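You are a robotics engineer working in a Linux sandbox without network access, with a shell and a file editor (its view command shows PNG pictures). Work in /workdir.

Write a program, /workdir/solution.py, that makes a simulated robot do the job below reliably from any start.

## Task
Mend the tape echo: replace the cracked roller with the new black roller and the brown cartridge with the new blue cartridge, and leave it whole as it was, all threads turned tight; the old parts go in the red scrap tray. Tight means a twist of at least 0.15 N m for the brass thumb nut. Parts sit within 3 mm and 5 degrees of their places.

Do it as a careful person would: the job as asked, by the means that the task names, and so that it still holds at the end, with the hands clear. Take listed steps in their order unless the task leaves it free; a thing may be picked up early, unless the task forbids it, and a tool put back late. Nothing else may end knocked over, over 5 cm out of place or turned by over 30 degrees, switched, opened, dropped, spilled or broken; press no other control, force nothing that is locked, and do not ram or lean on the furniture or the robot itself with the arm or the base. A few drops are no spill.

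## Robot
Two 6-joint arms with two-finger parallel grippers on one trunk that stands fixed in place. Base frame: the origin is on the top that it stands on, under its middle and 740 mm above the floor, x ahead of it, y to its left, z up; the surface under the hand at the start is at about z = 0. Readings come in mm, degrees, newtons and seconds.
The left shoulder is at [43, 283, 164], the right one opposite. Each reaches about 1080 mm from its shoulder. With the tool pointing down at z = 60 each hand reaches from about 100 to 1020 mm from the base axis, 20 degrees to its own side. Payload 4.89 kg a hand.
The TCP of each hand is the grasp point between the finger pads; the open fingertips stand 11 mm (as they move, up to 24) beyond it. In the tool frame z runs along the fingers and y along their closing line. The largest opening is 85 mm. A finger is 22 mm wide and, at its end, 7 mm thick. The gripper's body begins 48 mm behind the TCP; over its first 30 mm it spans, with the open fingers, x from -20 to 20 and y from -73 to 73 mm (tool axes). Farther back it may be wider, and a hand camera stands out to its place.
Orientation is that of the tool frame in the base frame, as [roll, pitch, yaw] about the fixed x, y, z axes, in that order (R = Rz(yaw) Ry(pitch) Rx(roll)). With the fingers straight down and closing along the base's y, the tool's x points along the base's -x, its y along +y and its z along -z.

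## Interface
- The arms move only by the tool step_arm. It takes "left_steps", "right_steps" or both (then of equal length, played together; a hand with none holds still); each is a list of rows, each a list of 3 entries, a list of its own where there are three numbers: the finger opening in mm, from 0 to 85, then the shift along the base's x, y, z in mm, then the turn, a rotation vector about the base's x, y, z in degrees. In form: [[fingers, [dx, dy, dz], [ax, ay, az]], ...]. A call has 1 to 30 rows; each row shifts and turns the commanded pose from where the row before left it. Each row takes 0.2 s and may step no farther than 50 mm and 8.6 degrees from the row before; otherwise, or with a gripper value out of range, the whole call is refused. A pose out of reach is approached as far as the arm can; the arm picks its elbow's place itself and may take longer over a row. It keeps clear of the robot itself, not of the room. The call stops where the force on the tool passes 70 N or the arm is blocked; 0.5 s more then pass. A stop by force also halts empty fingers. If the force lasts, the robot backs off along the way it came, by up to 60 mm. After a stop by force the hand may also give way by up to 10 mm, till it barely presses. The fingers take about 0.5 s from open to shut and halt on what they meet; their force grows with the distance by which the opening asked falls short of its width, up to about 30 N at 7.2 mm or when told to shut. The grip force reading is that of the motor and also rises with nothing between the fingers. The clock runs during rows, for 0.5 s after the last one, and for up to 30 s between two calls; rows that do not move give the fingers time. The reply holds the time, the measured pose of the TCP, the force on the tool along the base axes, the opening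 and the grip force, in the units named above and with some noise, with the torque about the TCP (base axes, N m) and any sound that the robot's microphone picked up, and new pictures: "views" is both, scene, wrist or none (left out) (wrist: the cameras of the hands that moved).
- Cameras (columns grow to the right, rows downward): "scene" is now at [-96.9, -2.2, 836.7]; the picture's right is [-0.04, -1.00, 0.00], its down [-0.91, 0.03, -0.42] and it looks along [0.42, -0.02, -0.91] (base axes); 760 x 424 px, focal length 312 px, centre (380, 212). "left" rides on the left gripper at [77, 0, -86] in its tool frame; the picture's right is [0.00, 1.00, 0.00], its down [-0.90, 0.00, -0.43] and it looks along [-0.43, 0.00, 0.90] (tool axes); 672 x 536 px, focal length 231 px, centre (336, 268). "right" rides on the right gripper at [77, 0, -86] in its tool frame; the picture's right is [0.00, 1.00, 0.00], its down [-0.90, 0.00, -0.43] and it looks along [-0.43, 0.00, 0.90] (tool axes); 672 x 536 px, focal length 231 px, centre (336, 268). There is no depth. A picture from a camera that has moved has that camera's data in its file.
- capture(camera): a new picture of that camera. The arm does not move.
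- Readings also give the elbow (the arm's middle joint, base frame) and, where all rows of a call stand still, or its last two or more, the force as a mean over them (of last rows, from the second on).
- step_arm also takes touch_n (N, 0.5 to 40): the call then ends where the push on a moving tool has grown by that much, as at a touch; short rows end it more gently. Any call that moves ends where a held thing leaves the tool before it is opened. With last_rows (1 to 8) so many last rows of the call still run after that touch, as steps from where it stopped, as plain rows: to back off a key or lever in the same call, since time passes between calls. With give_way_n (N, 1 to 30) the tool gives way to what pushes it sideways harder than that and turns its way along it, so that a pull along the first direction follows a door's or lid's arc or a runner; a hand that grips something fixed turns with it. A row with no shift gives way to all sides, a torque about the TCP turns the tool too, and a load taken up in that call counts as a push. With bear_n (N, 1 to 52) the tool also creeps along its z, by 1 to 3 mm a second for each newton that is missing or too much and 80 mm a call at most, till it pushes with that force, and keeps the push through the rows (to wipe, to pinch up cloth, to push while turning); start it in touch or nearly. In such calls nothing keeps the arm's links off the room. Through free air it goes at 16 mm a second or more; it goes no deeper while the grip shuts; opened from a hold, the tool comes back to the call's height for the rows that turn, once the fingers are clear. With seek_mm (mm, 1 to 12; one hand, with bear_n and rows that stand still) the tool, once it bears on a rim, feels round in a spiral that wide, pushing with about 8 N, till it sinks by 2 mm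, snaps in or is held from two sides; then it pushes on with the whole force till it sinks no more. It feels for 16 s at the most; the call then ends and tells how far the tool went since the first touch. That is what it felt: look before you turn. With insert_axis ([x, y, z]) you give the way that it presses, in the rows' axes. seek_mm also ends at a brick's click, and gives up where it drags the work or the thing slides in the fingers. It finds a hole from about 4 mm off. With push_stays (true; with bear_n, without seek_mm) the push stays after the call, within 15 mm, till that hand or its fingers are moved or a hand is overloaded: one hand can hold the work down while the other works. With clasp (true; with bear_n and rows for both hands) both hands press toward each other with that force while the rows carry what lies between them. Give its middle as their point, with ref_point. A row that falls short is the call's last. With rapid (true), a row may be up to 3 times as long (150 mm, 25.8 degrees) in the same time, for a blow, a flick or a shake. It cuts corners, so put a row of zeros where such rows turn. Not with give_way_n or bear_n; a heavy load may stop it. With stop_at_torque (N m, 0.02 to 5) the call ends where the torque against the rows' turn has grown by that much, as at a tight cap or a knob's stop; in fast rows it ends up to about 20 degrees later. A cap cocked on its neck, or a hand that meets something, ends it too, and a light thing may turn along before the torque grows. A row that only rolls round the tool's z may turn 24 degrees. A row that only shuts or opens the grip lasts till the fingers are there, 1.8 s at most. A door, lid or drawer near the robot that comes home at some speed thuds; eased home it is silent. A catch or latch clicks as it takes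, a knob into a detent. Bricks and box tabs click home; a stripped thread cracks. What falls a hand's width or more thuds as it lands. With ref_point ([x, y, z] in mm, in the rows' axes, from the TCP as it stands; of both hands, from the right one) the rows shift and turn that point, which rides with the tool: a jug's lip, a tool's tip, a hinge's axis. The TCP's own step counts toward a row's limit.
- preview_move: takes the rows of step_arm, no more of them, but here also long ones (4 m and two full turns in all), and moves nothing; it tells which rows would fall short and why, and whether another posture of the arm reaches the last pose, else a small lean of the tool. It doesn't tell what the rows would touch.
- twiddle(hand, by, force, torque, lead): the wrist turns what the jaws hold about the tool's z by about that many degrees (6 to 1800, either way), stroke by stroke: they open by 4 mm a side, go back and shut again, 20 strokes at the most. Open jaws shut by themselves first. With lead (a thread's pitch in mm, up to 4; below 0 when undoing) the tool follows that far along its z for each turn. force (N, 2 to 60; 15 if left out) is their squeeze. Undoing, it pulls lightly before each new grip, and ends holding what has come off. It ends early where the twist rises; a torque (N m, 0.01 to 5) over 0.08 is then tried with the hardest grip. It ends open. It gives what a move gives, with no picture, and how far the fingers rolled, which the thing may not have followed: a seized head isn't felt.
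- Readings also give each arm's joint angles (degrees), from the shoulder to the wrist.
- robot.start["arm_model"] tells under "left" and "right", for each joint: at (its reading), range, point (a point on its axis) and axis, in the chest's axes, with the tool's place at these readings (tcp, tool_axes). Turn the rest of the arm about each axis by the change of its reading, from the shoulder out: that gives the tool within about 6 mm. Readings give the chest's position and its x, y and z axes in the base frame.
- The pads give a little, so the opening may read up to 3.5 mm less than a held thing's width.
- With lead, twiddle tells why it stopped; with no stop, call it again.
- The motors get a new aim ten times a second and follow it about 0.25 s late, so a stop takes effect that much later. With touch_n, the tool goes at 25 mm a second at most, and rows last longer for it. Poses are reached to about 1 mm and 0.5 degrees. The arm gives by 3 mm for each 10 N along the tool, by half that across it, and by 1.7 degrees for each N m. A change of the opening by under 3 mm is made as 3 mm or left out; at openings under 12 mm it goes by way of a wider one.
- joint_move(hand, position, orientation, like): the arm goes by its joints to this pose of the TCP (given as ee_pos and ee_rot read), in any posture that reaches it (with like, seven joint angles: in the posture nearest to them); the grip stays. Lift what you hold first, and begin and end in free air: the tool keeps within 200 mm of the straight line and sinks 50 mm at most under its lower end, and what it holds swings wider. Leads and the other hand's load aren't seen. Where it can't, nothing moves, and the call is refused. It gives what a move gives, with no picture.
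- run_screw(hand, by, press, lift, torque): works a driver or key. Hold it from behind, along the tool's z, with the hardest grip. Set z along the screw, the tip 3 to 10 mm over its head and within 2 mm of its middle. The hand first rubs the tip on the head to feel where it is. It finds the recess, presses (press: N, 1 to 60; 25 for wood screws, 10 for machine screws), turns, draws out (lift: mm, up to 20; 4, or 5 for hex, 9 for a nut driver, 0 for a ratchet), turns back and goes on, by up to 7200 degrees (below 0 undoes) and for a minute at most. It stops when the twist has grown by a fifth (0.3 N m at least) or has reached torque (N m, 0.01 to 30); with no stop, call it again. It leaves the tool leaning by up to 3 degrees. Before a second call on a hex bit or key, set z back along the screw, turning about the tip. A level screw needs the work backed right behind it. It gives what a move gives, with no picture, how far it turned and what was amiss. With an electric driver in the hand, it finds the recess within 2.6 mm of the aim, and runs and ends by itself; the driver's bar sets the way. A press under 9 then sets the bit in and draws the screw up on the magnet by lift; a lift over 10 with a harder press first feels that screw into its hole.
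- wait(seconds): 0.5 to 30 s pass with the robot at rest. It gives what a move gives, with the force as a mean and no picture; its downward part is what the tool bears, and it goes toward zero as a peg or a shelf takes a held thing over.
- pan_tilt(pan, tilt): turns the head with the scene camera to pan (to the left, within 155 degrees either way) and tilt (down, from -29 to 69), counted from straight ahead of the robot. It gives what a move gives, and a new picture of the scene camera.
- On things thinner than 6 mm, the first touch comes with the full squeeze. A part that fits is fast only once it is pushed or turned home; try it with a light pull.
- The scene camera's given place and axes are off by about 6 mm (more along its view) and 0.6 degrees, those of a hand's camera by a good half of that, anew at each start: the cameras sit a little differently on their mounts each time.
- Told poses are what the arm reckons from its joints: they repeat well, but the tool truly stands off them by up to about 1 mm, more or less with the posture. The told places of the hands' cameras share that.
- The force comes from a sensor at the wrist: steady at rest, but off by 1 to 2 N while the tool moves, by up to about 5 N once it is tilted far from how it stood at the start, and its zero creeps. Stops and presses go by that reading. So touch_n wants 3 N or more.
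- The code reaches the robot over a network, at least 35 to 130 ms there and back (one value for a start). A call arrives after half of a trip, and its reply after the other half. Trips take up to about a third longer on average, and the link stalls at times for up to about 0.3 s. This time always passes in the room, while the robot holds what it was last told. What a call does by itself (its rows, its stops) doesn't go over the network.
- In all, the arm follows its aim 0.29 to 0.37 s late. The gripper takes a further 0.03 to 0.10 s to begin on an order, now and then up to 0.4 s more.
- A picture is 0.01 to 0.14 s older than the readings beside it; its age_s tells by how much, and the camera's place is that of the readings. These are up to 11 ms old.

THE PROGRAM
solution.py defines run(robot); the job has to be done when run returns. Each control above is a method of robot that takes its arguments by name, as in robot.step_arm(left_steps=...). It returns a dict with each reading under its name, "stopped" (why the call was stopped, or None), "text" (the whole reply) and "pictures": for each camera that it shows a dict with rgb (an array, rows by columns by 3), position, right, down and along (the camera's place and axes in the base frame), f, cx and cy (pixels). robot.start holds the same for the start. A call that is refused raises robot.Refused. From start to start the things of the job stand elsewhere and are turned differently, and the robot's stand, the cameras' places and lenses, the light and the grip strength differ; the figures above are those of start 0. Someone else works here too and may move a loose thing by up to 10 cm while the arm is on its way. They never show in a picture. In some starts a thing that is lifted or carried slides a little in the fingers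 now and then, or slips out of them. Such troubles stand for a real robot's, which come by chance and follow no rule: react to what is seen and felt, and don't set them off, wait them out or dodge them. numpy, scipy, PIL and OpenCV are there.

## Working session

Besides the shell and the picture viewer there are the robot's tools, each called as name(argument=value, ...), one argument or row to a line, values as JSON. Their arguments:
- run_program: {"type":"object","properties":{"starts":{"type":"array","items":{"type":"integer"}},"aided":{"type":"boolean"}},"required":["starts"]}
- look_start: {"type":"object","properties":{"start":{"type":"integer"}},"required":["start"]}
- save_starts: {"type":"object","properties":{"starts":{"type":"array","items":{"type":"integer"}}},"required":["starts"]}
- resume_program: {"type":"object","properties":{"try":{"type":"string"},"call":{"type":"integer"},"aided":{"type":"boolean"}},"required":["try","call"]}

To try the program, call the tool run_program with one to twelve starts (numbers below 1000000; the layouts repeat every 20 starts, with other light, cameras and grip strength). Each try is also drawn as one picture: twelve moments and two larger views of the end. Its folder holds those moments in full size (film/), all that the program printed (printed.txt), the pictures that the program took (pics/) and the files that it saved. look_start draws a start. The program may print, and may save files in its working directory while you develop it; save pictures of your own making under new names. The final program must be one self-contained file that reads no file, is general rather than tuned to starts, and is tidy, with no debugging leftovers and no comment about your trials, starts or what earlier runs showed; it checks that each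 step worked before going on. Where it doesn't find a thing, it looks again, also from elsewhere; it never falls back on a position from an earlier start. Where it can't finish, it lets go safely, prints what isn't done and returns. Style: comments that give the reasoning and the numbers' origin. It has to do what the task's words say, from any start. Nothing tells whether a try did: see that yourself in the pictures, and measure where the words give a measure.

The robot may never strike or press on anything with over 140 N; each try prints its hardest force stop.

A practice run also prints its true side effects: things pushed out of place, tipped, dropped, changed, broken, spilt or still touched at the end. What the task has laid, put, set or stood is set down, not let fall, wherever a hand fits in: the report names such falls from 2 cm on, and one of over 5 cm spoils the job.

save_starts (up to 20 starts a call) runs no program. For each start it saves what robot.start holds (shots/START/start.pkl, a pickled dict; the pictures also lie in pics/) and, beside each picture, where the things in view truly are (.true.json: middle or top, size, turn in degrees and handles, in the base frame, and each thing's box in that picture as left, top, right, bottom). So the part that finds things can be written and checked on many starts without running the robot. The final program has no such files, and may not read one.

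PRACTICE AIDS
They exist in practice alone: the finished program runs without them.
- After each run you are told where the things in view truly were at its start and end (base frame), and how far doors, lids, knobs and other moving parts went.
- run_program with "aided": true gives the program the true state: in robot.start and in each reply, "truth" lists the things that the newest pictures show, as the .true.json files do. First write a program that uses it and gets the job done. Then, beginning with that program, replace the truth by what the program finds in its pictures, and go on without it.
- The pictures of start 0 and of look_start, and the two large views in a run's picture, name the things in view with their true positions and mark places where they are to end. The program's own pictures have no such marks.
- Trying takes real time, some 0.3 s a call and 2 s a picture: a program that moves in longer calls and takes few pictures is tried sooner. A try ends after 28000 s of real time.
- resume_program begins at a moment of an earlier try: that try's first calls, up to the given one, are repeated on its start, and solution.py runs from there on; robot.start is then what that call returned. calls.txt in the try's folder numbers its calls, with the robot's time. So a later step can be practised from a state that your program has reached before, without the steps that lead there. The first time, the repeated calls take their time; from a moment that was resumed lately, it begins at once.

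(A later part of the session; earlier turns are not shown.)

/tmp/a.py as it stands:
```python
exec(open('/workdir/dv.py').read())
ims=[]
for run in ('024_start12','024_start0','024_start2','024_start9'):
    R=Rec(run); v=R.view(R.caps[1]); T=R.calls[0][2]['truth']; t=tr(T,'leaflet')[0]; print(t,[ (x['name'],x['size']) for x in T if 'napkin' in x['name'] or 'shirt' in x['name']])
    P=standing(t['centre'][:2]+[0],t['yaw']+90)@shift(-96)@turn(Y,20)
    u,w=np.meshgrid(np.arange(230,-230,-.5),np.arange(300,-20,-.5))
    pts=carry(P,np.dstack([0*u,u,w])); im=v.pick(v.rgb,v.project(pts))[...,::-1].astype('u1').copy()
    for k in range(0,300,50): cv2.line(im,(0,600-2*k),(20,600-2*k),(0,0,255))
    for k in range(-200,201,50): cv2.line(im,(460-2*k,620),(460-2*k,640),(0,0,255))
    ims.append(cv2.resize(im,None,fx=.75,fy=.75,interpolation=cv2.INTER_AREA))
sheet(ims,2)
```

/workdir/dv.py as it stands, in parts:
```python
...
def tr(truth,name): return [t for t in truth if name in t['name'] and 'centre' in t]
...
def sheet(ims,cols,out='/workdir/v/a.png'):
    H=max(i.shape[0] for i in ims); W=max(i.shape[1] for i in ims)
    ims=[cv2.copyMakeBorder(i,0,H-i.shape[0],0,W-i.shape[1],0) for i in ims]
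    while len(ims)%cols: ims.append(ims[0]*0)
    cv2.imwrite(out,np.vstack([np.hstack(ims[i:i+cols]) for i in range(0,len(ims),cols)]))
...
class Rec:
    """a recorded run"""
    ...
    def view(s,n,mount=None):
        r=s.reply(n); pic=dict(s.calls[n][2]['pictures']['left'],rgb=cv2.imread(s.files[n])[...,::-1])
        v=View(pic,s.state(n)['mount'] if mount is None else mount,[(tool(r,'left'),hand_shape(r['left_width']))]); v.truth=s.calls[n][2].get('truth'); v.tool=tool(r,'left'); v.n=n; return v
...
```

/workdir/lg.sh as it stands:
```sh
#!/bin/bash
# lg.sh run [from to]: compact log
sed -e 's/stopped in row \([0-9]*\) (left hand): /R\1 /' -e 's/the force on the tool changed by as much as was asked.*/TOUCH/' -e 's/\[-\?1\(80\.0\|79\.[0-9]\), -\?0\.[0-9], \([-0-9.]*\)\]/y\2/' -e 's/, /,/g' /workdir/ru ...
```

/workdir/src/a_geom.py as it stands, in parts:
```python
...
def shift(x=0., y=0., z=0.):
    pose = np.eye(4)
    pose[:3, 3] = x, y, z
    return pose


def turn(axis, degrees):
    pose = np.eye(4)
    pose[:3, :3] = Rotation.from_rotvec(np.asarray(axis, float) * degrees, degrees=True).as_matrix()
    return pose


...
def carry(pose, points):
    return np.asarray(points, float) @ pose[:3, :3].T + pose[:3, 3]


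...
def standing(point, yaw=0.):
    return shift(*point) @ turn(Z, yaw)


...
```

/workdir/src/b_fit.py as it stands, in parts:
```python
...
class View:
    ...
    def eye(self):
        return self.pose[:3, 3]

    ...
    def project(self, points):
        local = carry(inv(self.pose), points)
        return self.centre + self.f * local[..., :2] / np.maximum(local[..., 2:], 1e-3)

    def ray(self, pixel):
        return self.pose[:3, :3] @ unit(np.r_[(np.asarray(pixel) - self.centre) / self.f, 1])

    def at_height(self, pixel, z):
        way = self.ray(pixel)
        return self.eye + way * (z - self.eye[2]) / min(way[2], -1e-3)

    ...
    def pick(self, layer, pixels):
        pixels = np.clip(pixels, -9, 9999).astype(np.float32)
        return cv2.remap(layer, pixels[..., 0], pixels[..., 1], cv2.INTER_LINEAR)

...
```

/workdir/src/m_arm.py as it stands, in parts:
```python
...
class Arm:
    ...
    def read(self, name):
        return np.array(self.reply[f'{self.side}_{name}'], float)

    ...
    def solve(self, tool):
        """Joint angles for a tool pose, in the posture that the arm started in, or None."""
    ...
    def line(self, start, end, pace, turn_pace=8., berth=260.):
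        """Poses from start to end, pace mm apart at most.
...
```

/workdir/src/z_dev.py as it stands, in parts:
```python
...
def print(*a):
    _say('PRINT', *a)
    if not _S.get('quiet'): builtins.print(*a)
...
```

View /workdir/v/a.png

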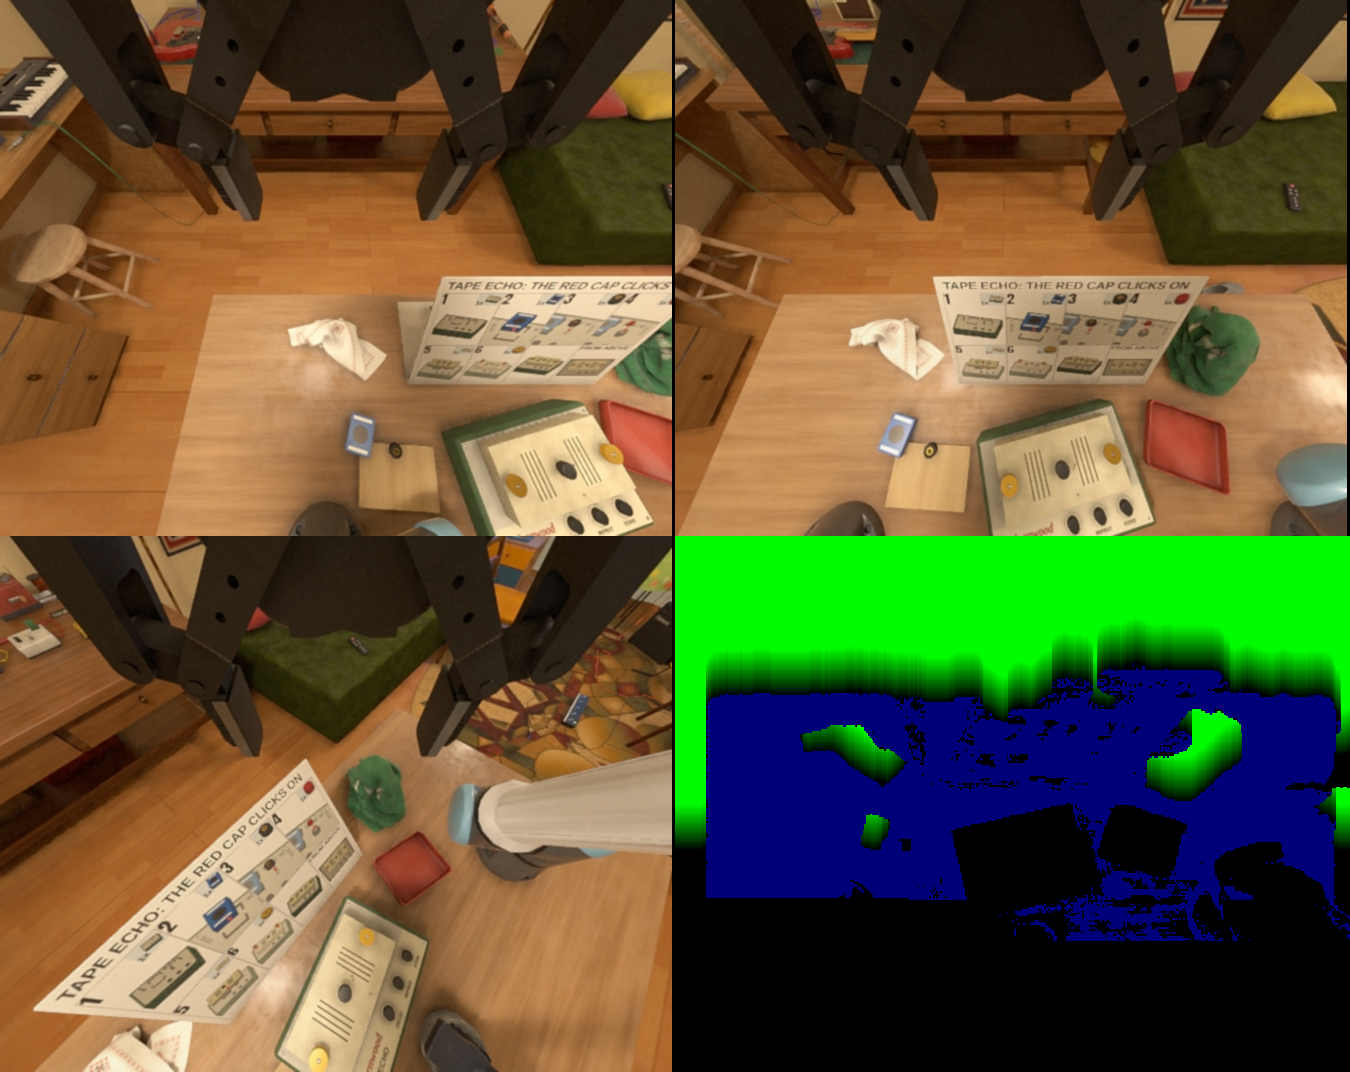

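```bash
cd /workdir; sed -i "s/x\['size'\])/x.get('size'))/" /tmp/a.py; rm v/a.png; python3 /tmp/a.py
```

```text
{'name': 'tape echo leaflet', 'centre': [430.0, 30.0, 133.0], 'size': [420.0, 193.0, 265.0], 'yaw': -90.0, 'tilt': 0, 'foot_top_z': [0.0, 265.0]} [('napkin', None), ('green t-shirt', None)]
{'name': 'tape echo leaflet', 'centre': [580.0, 30.0, 133.0], 'size': [420.0, 193.0, 265.0], 'yaw': -90.0, 'tilt': 0, 'foot_top_z': [0.0, 265.0]} [('green t-shirt', None), ('napkin', None)]
{'name': 'tape echo leaflet', 'centre': [631.0, 32.0, 133.0], 'size': [420.0, 193.0, 265.0], 'yaw': -90.0, 'tilt': 0, 'foot_top_z': [0.0, 265.0]} [('green t-shirt', None), ('napkin', None)]
{'name': 'tape echo leaflet', 'centre': [633.0, -78.0, 133.0], 'size': [420.0, 193.0, 265.0], 'yaw': -91.0, 'tilt': 0, 'foot_top_z': [0.0, 265.0]} [('green t-shirt', None)]
```

View /workdir/v/a.png

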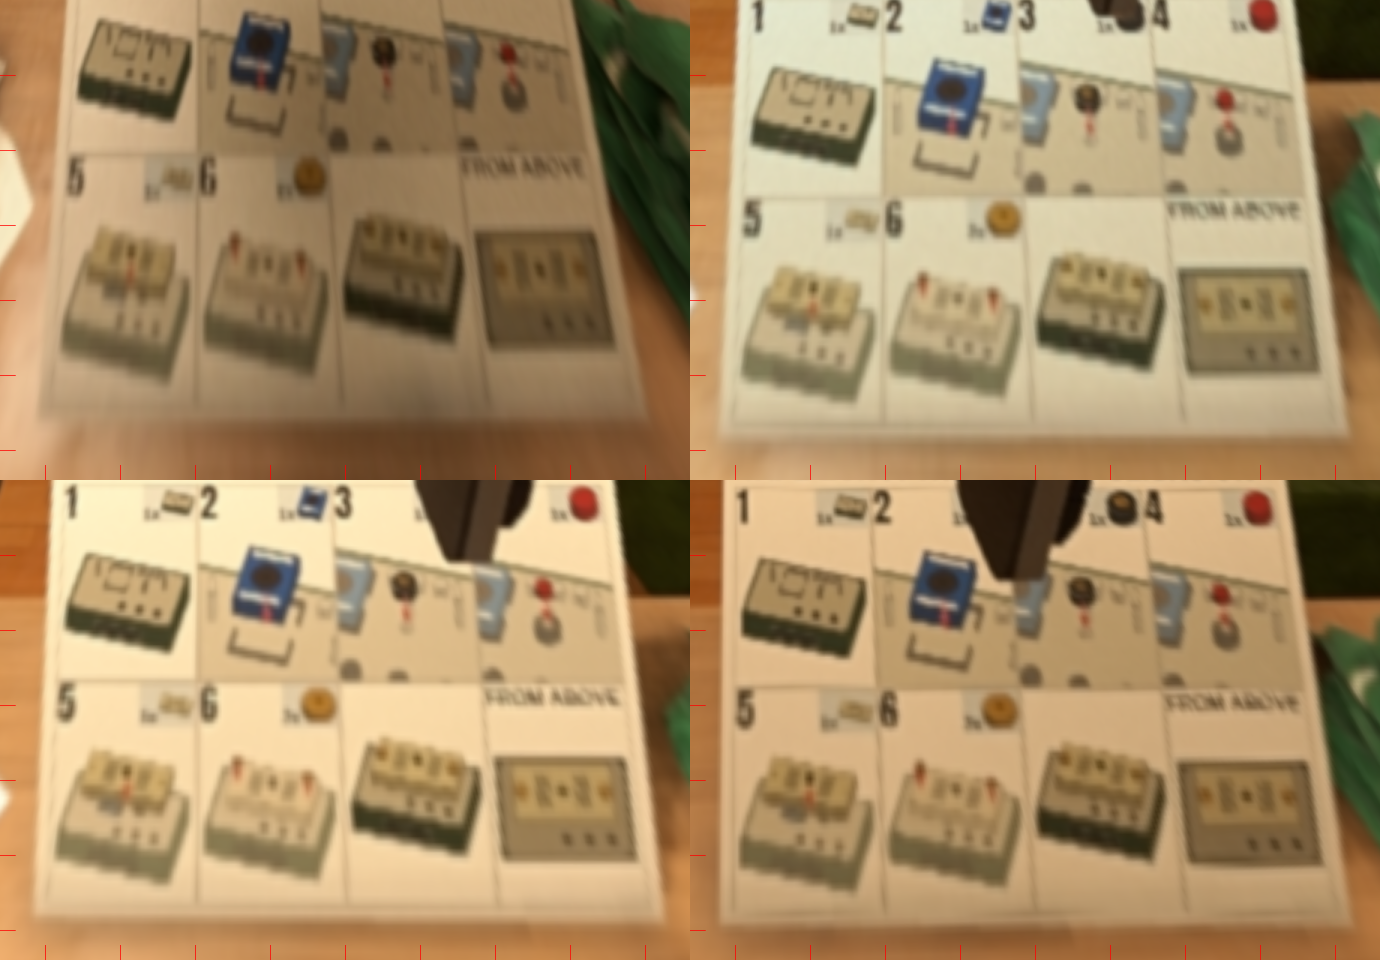

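```bash
cd /workdir; cat > /tmp/a.py <<'E'
exec(open('/workdir/dv.py').read())
R=Rec('024_start12'); V=[R.view(i) for i in R.caps[:3]]
def tri(*obs):
    A=np.zeros((3,3)); b=np.zeros(3)
    for k,(u,w) in obs:
        v=V[k]; d=v.ray((671-u,535-w)); M=np.eye(3)-np.outer(d,d); A+=M; b+=M@v.eye
    return np.linalg.solve(A,b)
print(tri((0,(443,277)),(1,(933-675,277)),(2,(34,1011-536))))
print(tri((1,(1209-675,277)),(2,(305,760-536))))
print(tri((0,(408,383)),(1,(957-675,383)),(2,(228,1023-536))))
print(tri((0,(592,383)),(1,(1148-675,383)),(2,(361,852-536))))
print(V[0].at_height((671-398,535-303),0))
ims=[]
for run in ('024_start12','024_start0'):
    R=Rec(run); v=R.view(R.caps[1]); T=R.calls[0][2]['truth']; t=tr(T,'leaflet')[0]
    P=standing(t['centre'][:2]+[0],t['yaw']+90)@shift(-96)@turn(Y,float(sys.argv[1]))
    u,w=np.meshgrid(np.arange(230,-230,-.5),np.arange(340,-20,-.5))
    pts=carry(P,np.dstack([0*u,u,w])); im=v.pick(v.rgb,v.project(pts))[...,::-1].astype('u1').copy()
    for k in range(0,350,50): cv2.line(im,(0,680-2*k),(20,680-2*k),(0,0,255))
    for k in range(-200,201,50): cv2.line(im,(460-2*k,700),(460-2*k,720),(0,0,255))
    ims.append(cv2.resize(im,None,fx=.5,fy=.5,interpolation=cv2.INTER_AREA))
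sheet(ims,2)
E
python3 /tmp/a.py 35
```

```text
[489.72 237.85 260.65]
[ 493.26 -188.44  253.34]
[340.35 238.02  -1.2 ]
[ 342.06 -192.79   -9.84]
[529.54 237.2    0.  ]
```

```bash
cd /workdir; python3 /tmp/a.py 30 >/dev/null && echo ok
```

```text
ok
```

View /workdir/v/a.png

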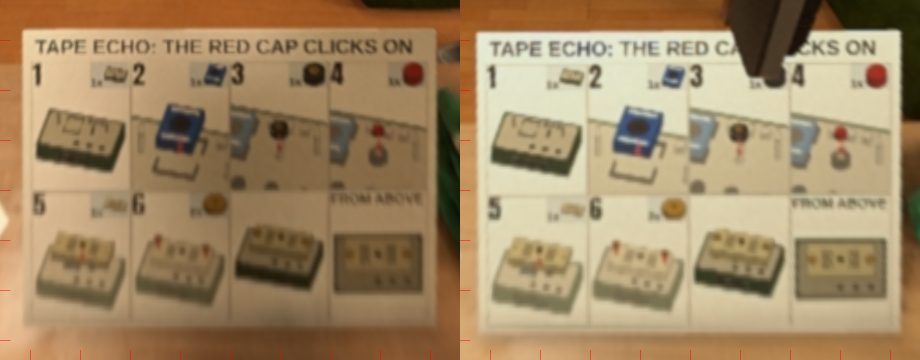

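```bash
cd /workdir; ./lg.sh 024_start9 30 135 | cut -c1-170 | head -120
```

```text
30 t60 step 13 [268.4,26.6,188.3] y180.0 F [-0.7,-0.1,-0.1] w 85.2 
32 t62 step 6 [268.5,26.6,188.1] y120.1 F [-0.3,0.0,-0.8] w 85.2 
  * 33 inspect left thumb nut 0.85 [268.1  25.9 123.2] tilt 0.0 yaw 1.9 | err [ 1.1 -0.1 -0.4] t0 y-88.0
34 t67 step 21 [268.2,26.3,181.7] y-24.7 F [-0.2,0.0,-0.3] w 38.4 
  * 35 confirm left thumb nut 0.94 [268.   25.8 123.2] tilt 0.0 yaw 1.9 | err [ 1.  -0.2 -0.4] t0 y-88.0
36 t68 step 2 [268.4,26.3,173.4] y-24.7 F [-0.5,-0.1,-0.3] w 38.4 
37 t70 step 9 touch_n=6 [268.3,26.1,141.9] y-24.7 F [-0.7,0.3,-0.5] w 38.4 
  * 38 confirm left thumb nut 0.94 [267.7  25.9 123.2] tilt 0.0 yaw 1.9 | err [ 0.7 -0.1 -0.4] t0 y-88.0
39 t72 step 3 [267.9,25.3,142.2] y-24.4 F [-2.2,-2.2,0.2] w 24.5 
40 t76 step 14 [267.3,25.7,142.8] y-64.5 F [-4.3,-2.8,-0.4] w 24.0 
41 t77 step 5 touch_n=5 [267.3,25.7,142.8] y-64.4 F [-1.5,0.0,-0.7] w 24.0 R4 TOUCH
42 t78 step 1 [267.3,25.6,142.9] y-64.9 F [-4.4,-2.6,-0.1] w 24.0 
43 t83 step 15 [268.3,26.3,142.5] y-24.7 F [-0.8,-1.1,-0.9] w 36.0 
44 t84 step 3 [267.8,25.6,142.7] y-24.8 F [-2.8,-3.7,-0.3] w 24.0 
45 t88 step 14 [267.5,25.3,143.5] y-65.2 F [-3.6,-2.4,-0.5] w 24.0 
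46 t89 step 5 touch_n=5 [267.5,25.4,143.5] y-65.1 F [-4.6,-3.4,-0.7] w 24.0 R4 TOUCH
47 t90 step 1 [267.5,25.4,143.5] y-64.7 F [-7.8,-6.2,-0.4] w 24.0 
48 t94 step 15 [269.1,27.1,142.9] y-24.1 F [-0.7,-0.5,-0.1] w 36.0 
49 t96 step 3 [268.0,25.4,143.4] y-24.2 F [-4.5,-4.1,1.0] w 24.0 
50 t100 step 14 [267.6,25.0,143.9] y-64.8 F [-6.5,-5.9,-0.3] w 24.0 
51 t101 step 5 touch_n=5 [267.6,25.0,143.9] y-64.5 F [-4.0,-3.6,-0.4] w 24.0 R4 TOUCH
52 t102 step 1 [267.6,25.0,143.9] y-64.2 F [-10.3,-12.7,-0.5] w 24.0 
53 t106 step 15 [270.9,28.7,143.7] [-178.6,0.1,-24.0] F [-0.5,-1.0,0.1] w 36.0 
54 t108 step 3 [268.5,25.2,144.2] y-24.2 F [-8.3,-14.1,-0.4] w 24.0 
55 t111 step 14 [267.8,25.1,145.1] y-64.2 F [-11.7,-11.5,1.7] w 24.0 
56 t113 step 5 touch_n=5 [267.8,25.0,145.1] y-64.0 F [-1.7,-0.6,-0.6] w 24.0 R4 TOUCH
57 t114 step 1 [267.8,25.0,145.1] y-64.1 F [-12.2,-12.0,1.4] w 24.0 
58 t118 step 15 [270.7,28.9,144.1] [-178.8,0.1,-24.0] F [-0.2,-0.1,-0.5] w 36.0 
59 t120 step 3 [268.3,25.4,144.9] y-24.1 F [-7.5,-12.2,-0.3] w 24.0 
60 t124 step 14 [267.9,25.0,145.6] y-64.4 F [-10.4,-11.0,2.1] w 24.0 
61 t125 step 5 touch_n=5 [267.9,25.0,145.6] y-64.2 F [-1.2,-0.5,-0.4] w 24.0 R3 TOUCH
62 t126 step 1 [267.9,25.0,145.6] y-64.2 F [-11.0,-12.8,-0.3] w 24.0 
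63 t130 step 15 [271.0,29.0,145.1] [-178.8,0.2,-23.9] F [-0.2,-0.1,-0.6] w 36.0 
64 t132 step 3 [268.7,25.3,145.8] y-24.1 F [-7.6,-12.4,-0.1] w 24.0 
65 t136 step 14 [268.1,24.9,146.4] y-64.4 F [-9.3,-11.4,2.0] w 24.0 
66 t137 step 5 touch_n=5 [268.1,24.9,146.4] y-64.2 F [-0.8,-0.5,-0.3] w 24.0 R3 TOUCH
67 t138 step 1 [268.1,24.9,146.4] y-64.3 F [-10.4,-13.1,-0.4] w 24.0 
68 t142 step 15 [270.9,28.5,145.5] [-178.6,0.1,-23.9] F [0.0,0.0,0.1] w 36.0 
69 t144 step 3 [268.7,25.2,145.9] y-24.1 F [-7.0,-12.7,-0.4] w 24.0 
70 t148 step 14 [268.3,25.2,146.6] y-64.2 F [-7.6,-13.4,-0.3] w 24.0 
71 t149 step 5 touch_n=5 [268.2,25.3,148.4] y-64.2 F [-0.7,-0.8,-0.9] w 24.0 R5 TOUCH
72 t150 step 1 [268.2,25.4,147.2] y-64.2 F [-7.8,-13.6,1.0] w 24.0 
73 t155 step 15 [270.8,28.7,146.3] [-178.7,0.1,-23.8] F [-0.9,-0.8,-0.4] w 36.0 
74 t157 step 3 [269.5,25.5,146.9] y-23.9 F [-4.6,-11.2,-0.8] w 24.0 
75 t160 step 14 [268.4,24.8,147.1] y-64.3 F [-7.9,-13.3,-0.6] w 24.0 
76 t162 step 5 touch_n=5 [268.6,25.0,148.9] y-64.2 F [-0.9,0.1,-0.6] w 24.0 R5 TOUCH
77 t163 step 1 [268.7,25.1,148.5] y-64.2 F [-8.0,-12.7,0.7] w 24.0 
78 t167 step 15 [270.8,28.8,147.1] [-178.6,0.1,-23.9] F [-0.5,-0.6,-0.2] w 36.0 
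79 t169 step 3 [269.6,25.8,147.4] y-24.1 F [-5.1,-12.5,-0.1] w 24.5 
80 t173 step 14 [268.4,24.9,147.4] y-64.3 F [-8.1,-13.3,-0.3] w 24.0 
81 t174 step 5 touch_n=5 [268.7,25.0,149.5] y-64.2 F [-1.6,-1.4,-0.7] w 24.0 R5 TOUCH
82 t175 step 1 [268.9,25.1,148.8] y-64.2 F [-8.3,-13.0,0.2] w 24.0 
83 t180 step 15 [270.9,28.8,147.5] [-178.9,0.2,-23.9] F [-0.4,-0.2,-0.3] w 36.0 
84 t182 step 3 [269.5,25.7,147.9] y-23.9 F [-4.4,-10.5,0.5] w 24.0 
85 t185 step 14 [268.4,25.2,148.1] y-64.1 F [-6.8,-13.0,-0.6] w 24.0 
86 t187 step 5 touch_n=5 [268.5,25.4,150.6] y-63.9 F [-0.8,-0.9,-0.4] w 24.0 R5 TOUCH
87 t188 step 1 [268.6,25.2,149.1] y-63.9 F [-8.6,-13.3,1.1] w 24.0 
88 t192 step 15 [270.5,29.0,148.0] [-178.9,0.0,-24.0] F [-0.9,-0.3,-0.6] w 36.0 
89 t194 step 3 [269.3,25.8,148.6] y-24.1 F [-4.7,-11.0,-0.4] w 24.0 
90 t197 step 14 [268.7,25.2,148.8] y-64.3 F [-7.6,-12.9,-0.4] w 24.0 
91 t199 step 5 touch_n=5 [268.5,25.3,151.1] y-64.3 F [-0.5,-1.2,-0.6] w 24.0 R5 TOUCH
92 t200 step 1 [268.7,25.4,150.8] y-64.0 F [-8.6,-13.2,3.3] w 24.0 
93 t204 step 15 [270.9,28.8,148.7] y-23.9 F [-0.9,-0.6,-0.1] w 36.0 
94 t206 step 3 [269.6,25.7,149.2] y-24.0 F [-5.3,-10.2,-0.4] w 24.0 
95 t210 step 14 [268.8,25.3,149.3] y-64.0 F [-8.0,-12.9,0.3] w 24.0 
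96 t211 step 5 touch_n=5 [268.5,25.5,151.6] y-64.0 F [-0.9,-1.4,-0.9] w 24.0 R5 TOUCH
97 t212 step 1 [268.2,25.4,150.7] y-64.0 F [-8.3,-13.0,0.6] w 24.0 
98 t217 step 15 [271.0,28.3,149.7] [-178.8,0.0,-24.0] F [-0.5,-0.1,0.4] w 36.0 
99 t218 step 3 [269.8,25.5,150.3] y-24.1 F [-4.7,-9.1,0.1] w 24.5 
100 t222 step 14 [268.6,25.3,150.6] y-64.4 F [-9.5,-13.3,-0.3] w 24.0 
101 t223 step 5 touch_n=5 [268.6,25.5,152.5] y-64.2 F [-1.2,-1.5,-0.6] w 24.0 R5 TOUCH
102 t224 step 1 [268.7,25.4,151.3] y-64.3 F [-8.1,-10.3,0.9] w 24.0 
103 t229 step 15 [270.9,28.6,150.5] [-178.8,-0.2,-24.1] F [-0.5,0.2,-0.5] w 36.0 
104 t230 step 3 [269.7,25.9,151.1] y-24.2 F [-4.9,-9.8,0.3] w 24.5 
105 t234 step 14 [268.7,25.1,151.4] y-64.1 F [-7.0,-12.3,0.0] w 24.0 
106 t236 step 5 touch_n=5 [268.7,25.2,153.2] y-64.0 F [-1.2,-0.8,-0.3] w 24.0 R5 TOUCH
107 t237 step 1 [268.7,25.4,151.9] y-64.1 F [-9.1,-13.0,0.9] w 24.0 
108 t242 step 15 [270.7,28.8,150.6] [-178.9,-0.1,-23.9] F [-0.3,-0.8,-0.8] w 36.0 
109 t243 step 3 [269.9,26.1,151.7] y-24.0 F [-4.2,-10.2,-0.1] w 24.5 
PRINT left thumb nut: the nut does not come free; trying again
110 t244 step 3 touch_n=25.0 [270.8,28.3,161.3] [-178.9,-0.1,-24.0] F [-0.6,-0.2,-1.3] w 24.5 
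112 t252 step 30 [223.9,155.9,47.6] y180.0 F [-0.4,-0.6,-0.3] w 24.5 
113 t252 step 1 [224.0,155.9,47.6] y180.0 F [-0.4,-0.5,-0.4] w 24.5 
114 t254 step 6 touch_n=4 [224.0,155.6,30.6] y180.0 F [-0.3,-0.5,0.1] w 24.0 R6 TOUCH
115 t256 step 3 [224.0,155.7,30.5] y180.0 F [-0.4,-0.5,-0.1] w 36.5 
116 t258 step 4 [224.2,155.5,70.6] y180.0 F [-0.6,-0.8,-0.8] w 36.5 
117 t259 step 4 [224.1,156.6,71.9] y180.0 F [-0.6,-0.7,-0.5] w 85.2 
119 t262 step 10 [224.2,156.7,71.7] y120.0 F [-0.1,-0.3,-0.7] w 85.2 
  * 120 inspect left thumb nut 0.94 [226.6 156.6   8. ] tilt 0.0 yaw 0.0 | err [ 0.6  0.6 -0.6] t0 y-158.0
  * 120 done take off the left thumb nut  
121 t265 step 12 [273.4,-144.0,188.5] y179.8 F [-1.0,-0.6,-0.7] w 85.2 
123 t268 step 10 [273.4,-143.9,188.5] y120.1 F [-0.7,-0.7,-1.1] w 85.2 
  * 124 inspect right thumb nut 0.90 [ 274.2 -143.4  123.6] tilt 0.0 yaw 1.9 | err [ 1.2  0.6 -0. ] t0 y-88.0
125 t273 step 22 [273.7,-143.1,182.5] y-36.5 F [-0.6,-0.3,-0.4] w 37.9 
  * 126 confirm right thumb nut 0.89 [ 274.5 -143.4  123.6] tilt 0.0 yaw 1.9 | err [ 1.5  0.6 -0. ] t0 y-88.0
127 t274 step 2 [273.7,-143.2,174.0] y-36.4 F [-0.2,-0.7,-0.1] w 37.9 
128 t277 step 8 touch_n=6 [274.3,-143.5,142.1] y-36.4 F [-0.5,-0.9,-0.5] w 37.9 
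  * 129 confirm right thumb nut 0.93 [ 274.3 -143.6  123.6] tilt 0.0 yaw 1.9 | err [ 1.3  0.4 -0. ] t0 y-88.0
130 t278 step 3 [273.6,-143.8,142.3] y-36.3 F [-0.9,-4.4,-0.8] w 25.7 
131 t282 step 14 [273.3,-143.3,143.2] y-76.8 F [-4.2,-0.6,0.3] w 24.0 
132 t284 step 5 touch_n=5 [273.3,-143.3,143.2] y-76.5 F [-1.3,-0.8,-0.2] w 24.0 R4 TOUCH
133 t284 step 1 [273.3,-143.3,143.2] y-76.1 F [-7.1,0.5,0.4] w 24.0 
134 t289 step 15 [275.3,-143.6,142.6] y-36.3 F [-0.3,-0.6,-0.8] w 36.0 
135 t291 step 3 [274.6,-144.3,142.6] y-36.4 F [-2.7,-3.2,-0.4] w 24.0 
```

```bash
cd /workdir; ./lg.sh 024_start9 150 260 | cut -c1-190 | grep -n -B3 -A3 -m2 "left the" | head -40; ./lg.sh 024_start9 | grep -c "left the"; ./lg.sh 024_start0 | grep -v " step " | tail -32 | cut -c1-170
```

```text
62-212 t469 step 8 touch_n=6 [280.8,-139.8,147.2] y-177.7 F [-1.5,-0.3,-0.5] w 40.3 
63-  * 213 confirm right thumb nut 0.82 [ 280.2 -140.5  128.5] tilt 0.0 yaw 144.7 | err [ 1.2  0.5 -0.1] t0 y-58.0
64-214 t471 step 3 [280.6,-140.5,147.5] y-177.7 F [-1.8,-2.5,0.0] w 24.0 
65:215 t473 step 5 touch_n=25.0 [280.6,-139.7,167.2] y-177.7 F [-0.4,-0.6,-0.9] w 0.0 R5 the held thing left the tool; the commanded pose is now the 
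66:PRINT right thumb nut: R5 the held thing left the tool; the commanded pose is now the measured one; trying again
67-216 t474 step 3 [280.6,-139.8,167.3] y-177.7 F [-0.4,-0.8,-0.9] w 12.0 
68-217 t476 step 4 [280.7,-139.8,197.3] y-177.7 F [-0.8,-0.5,-0.9] w 12.0 
69-218 t478 step 5 [280.5,-139.8,188.9] y-180.0 F [-1.3,-0.9,-0.8] w 85.2 
12
  * 21 calibrate echo 0.94 [257.9  17.8  -0.4] tilt 0.0 yaw -6.1 | err [-1.1 -0.2 -0.4] t0 y-96.0 [-4.45 -1.48  1.43  0.4   0.3   0.12]
PRINT Stopped: out of reach. Not done: take off the left thumb nut; take off the right thumb nut; take off the cover; pull off the red cap; scrap the cracked roller; fit 
cpu 7.8402934360000005
```

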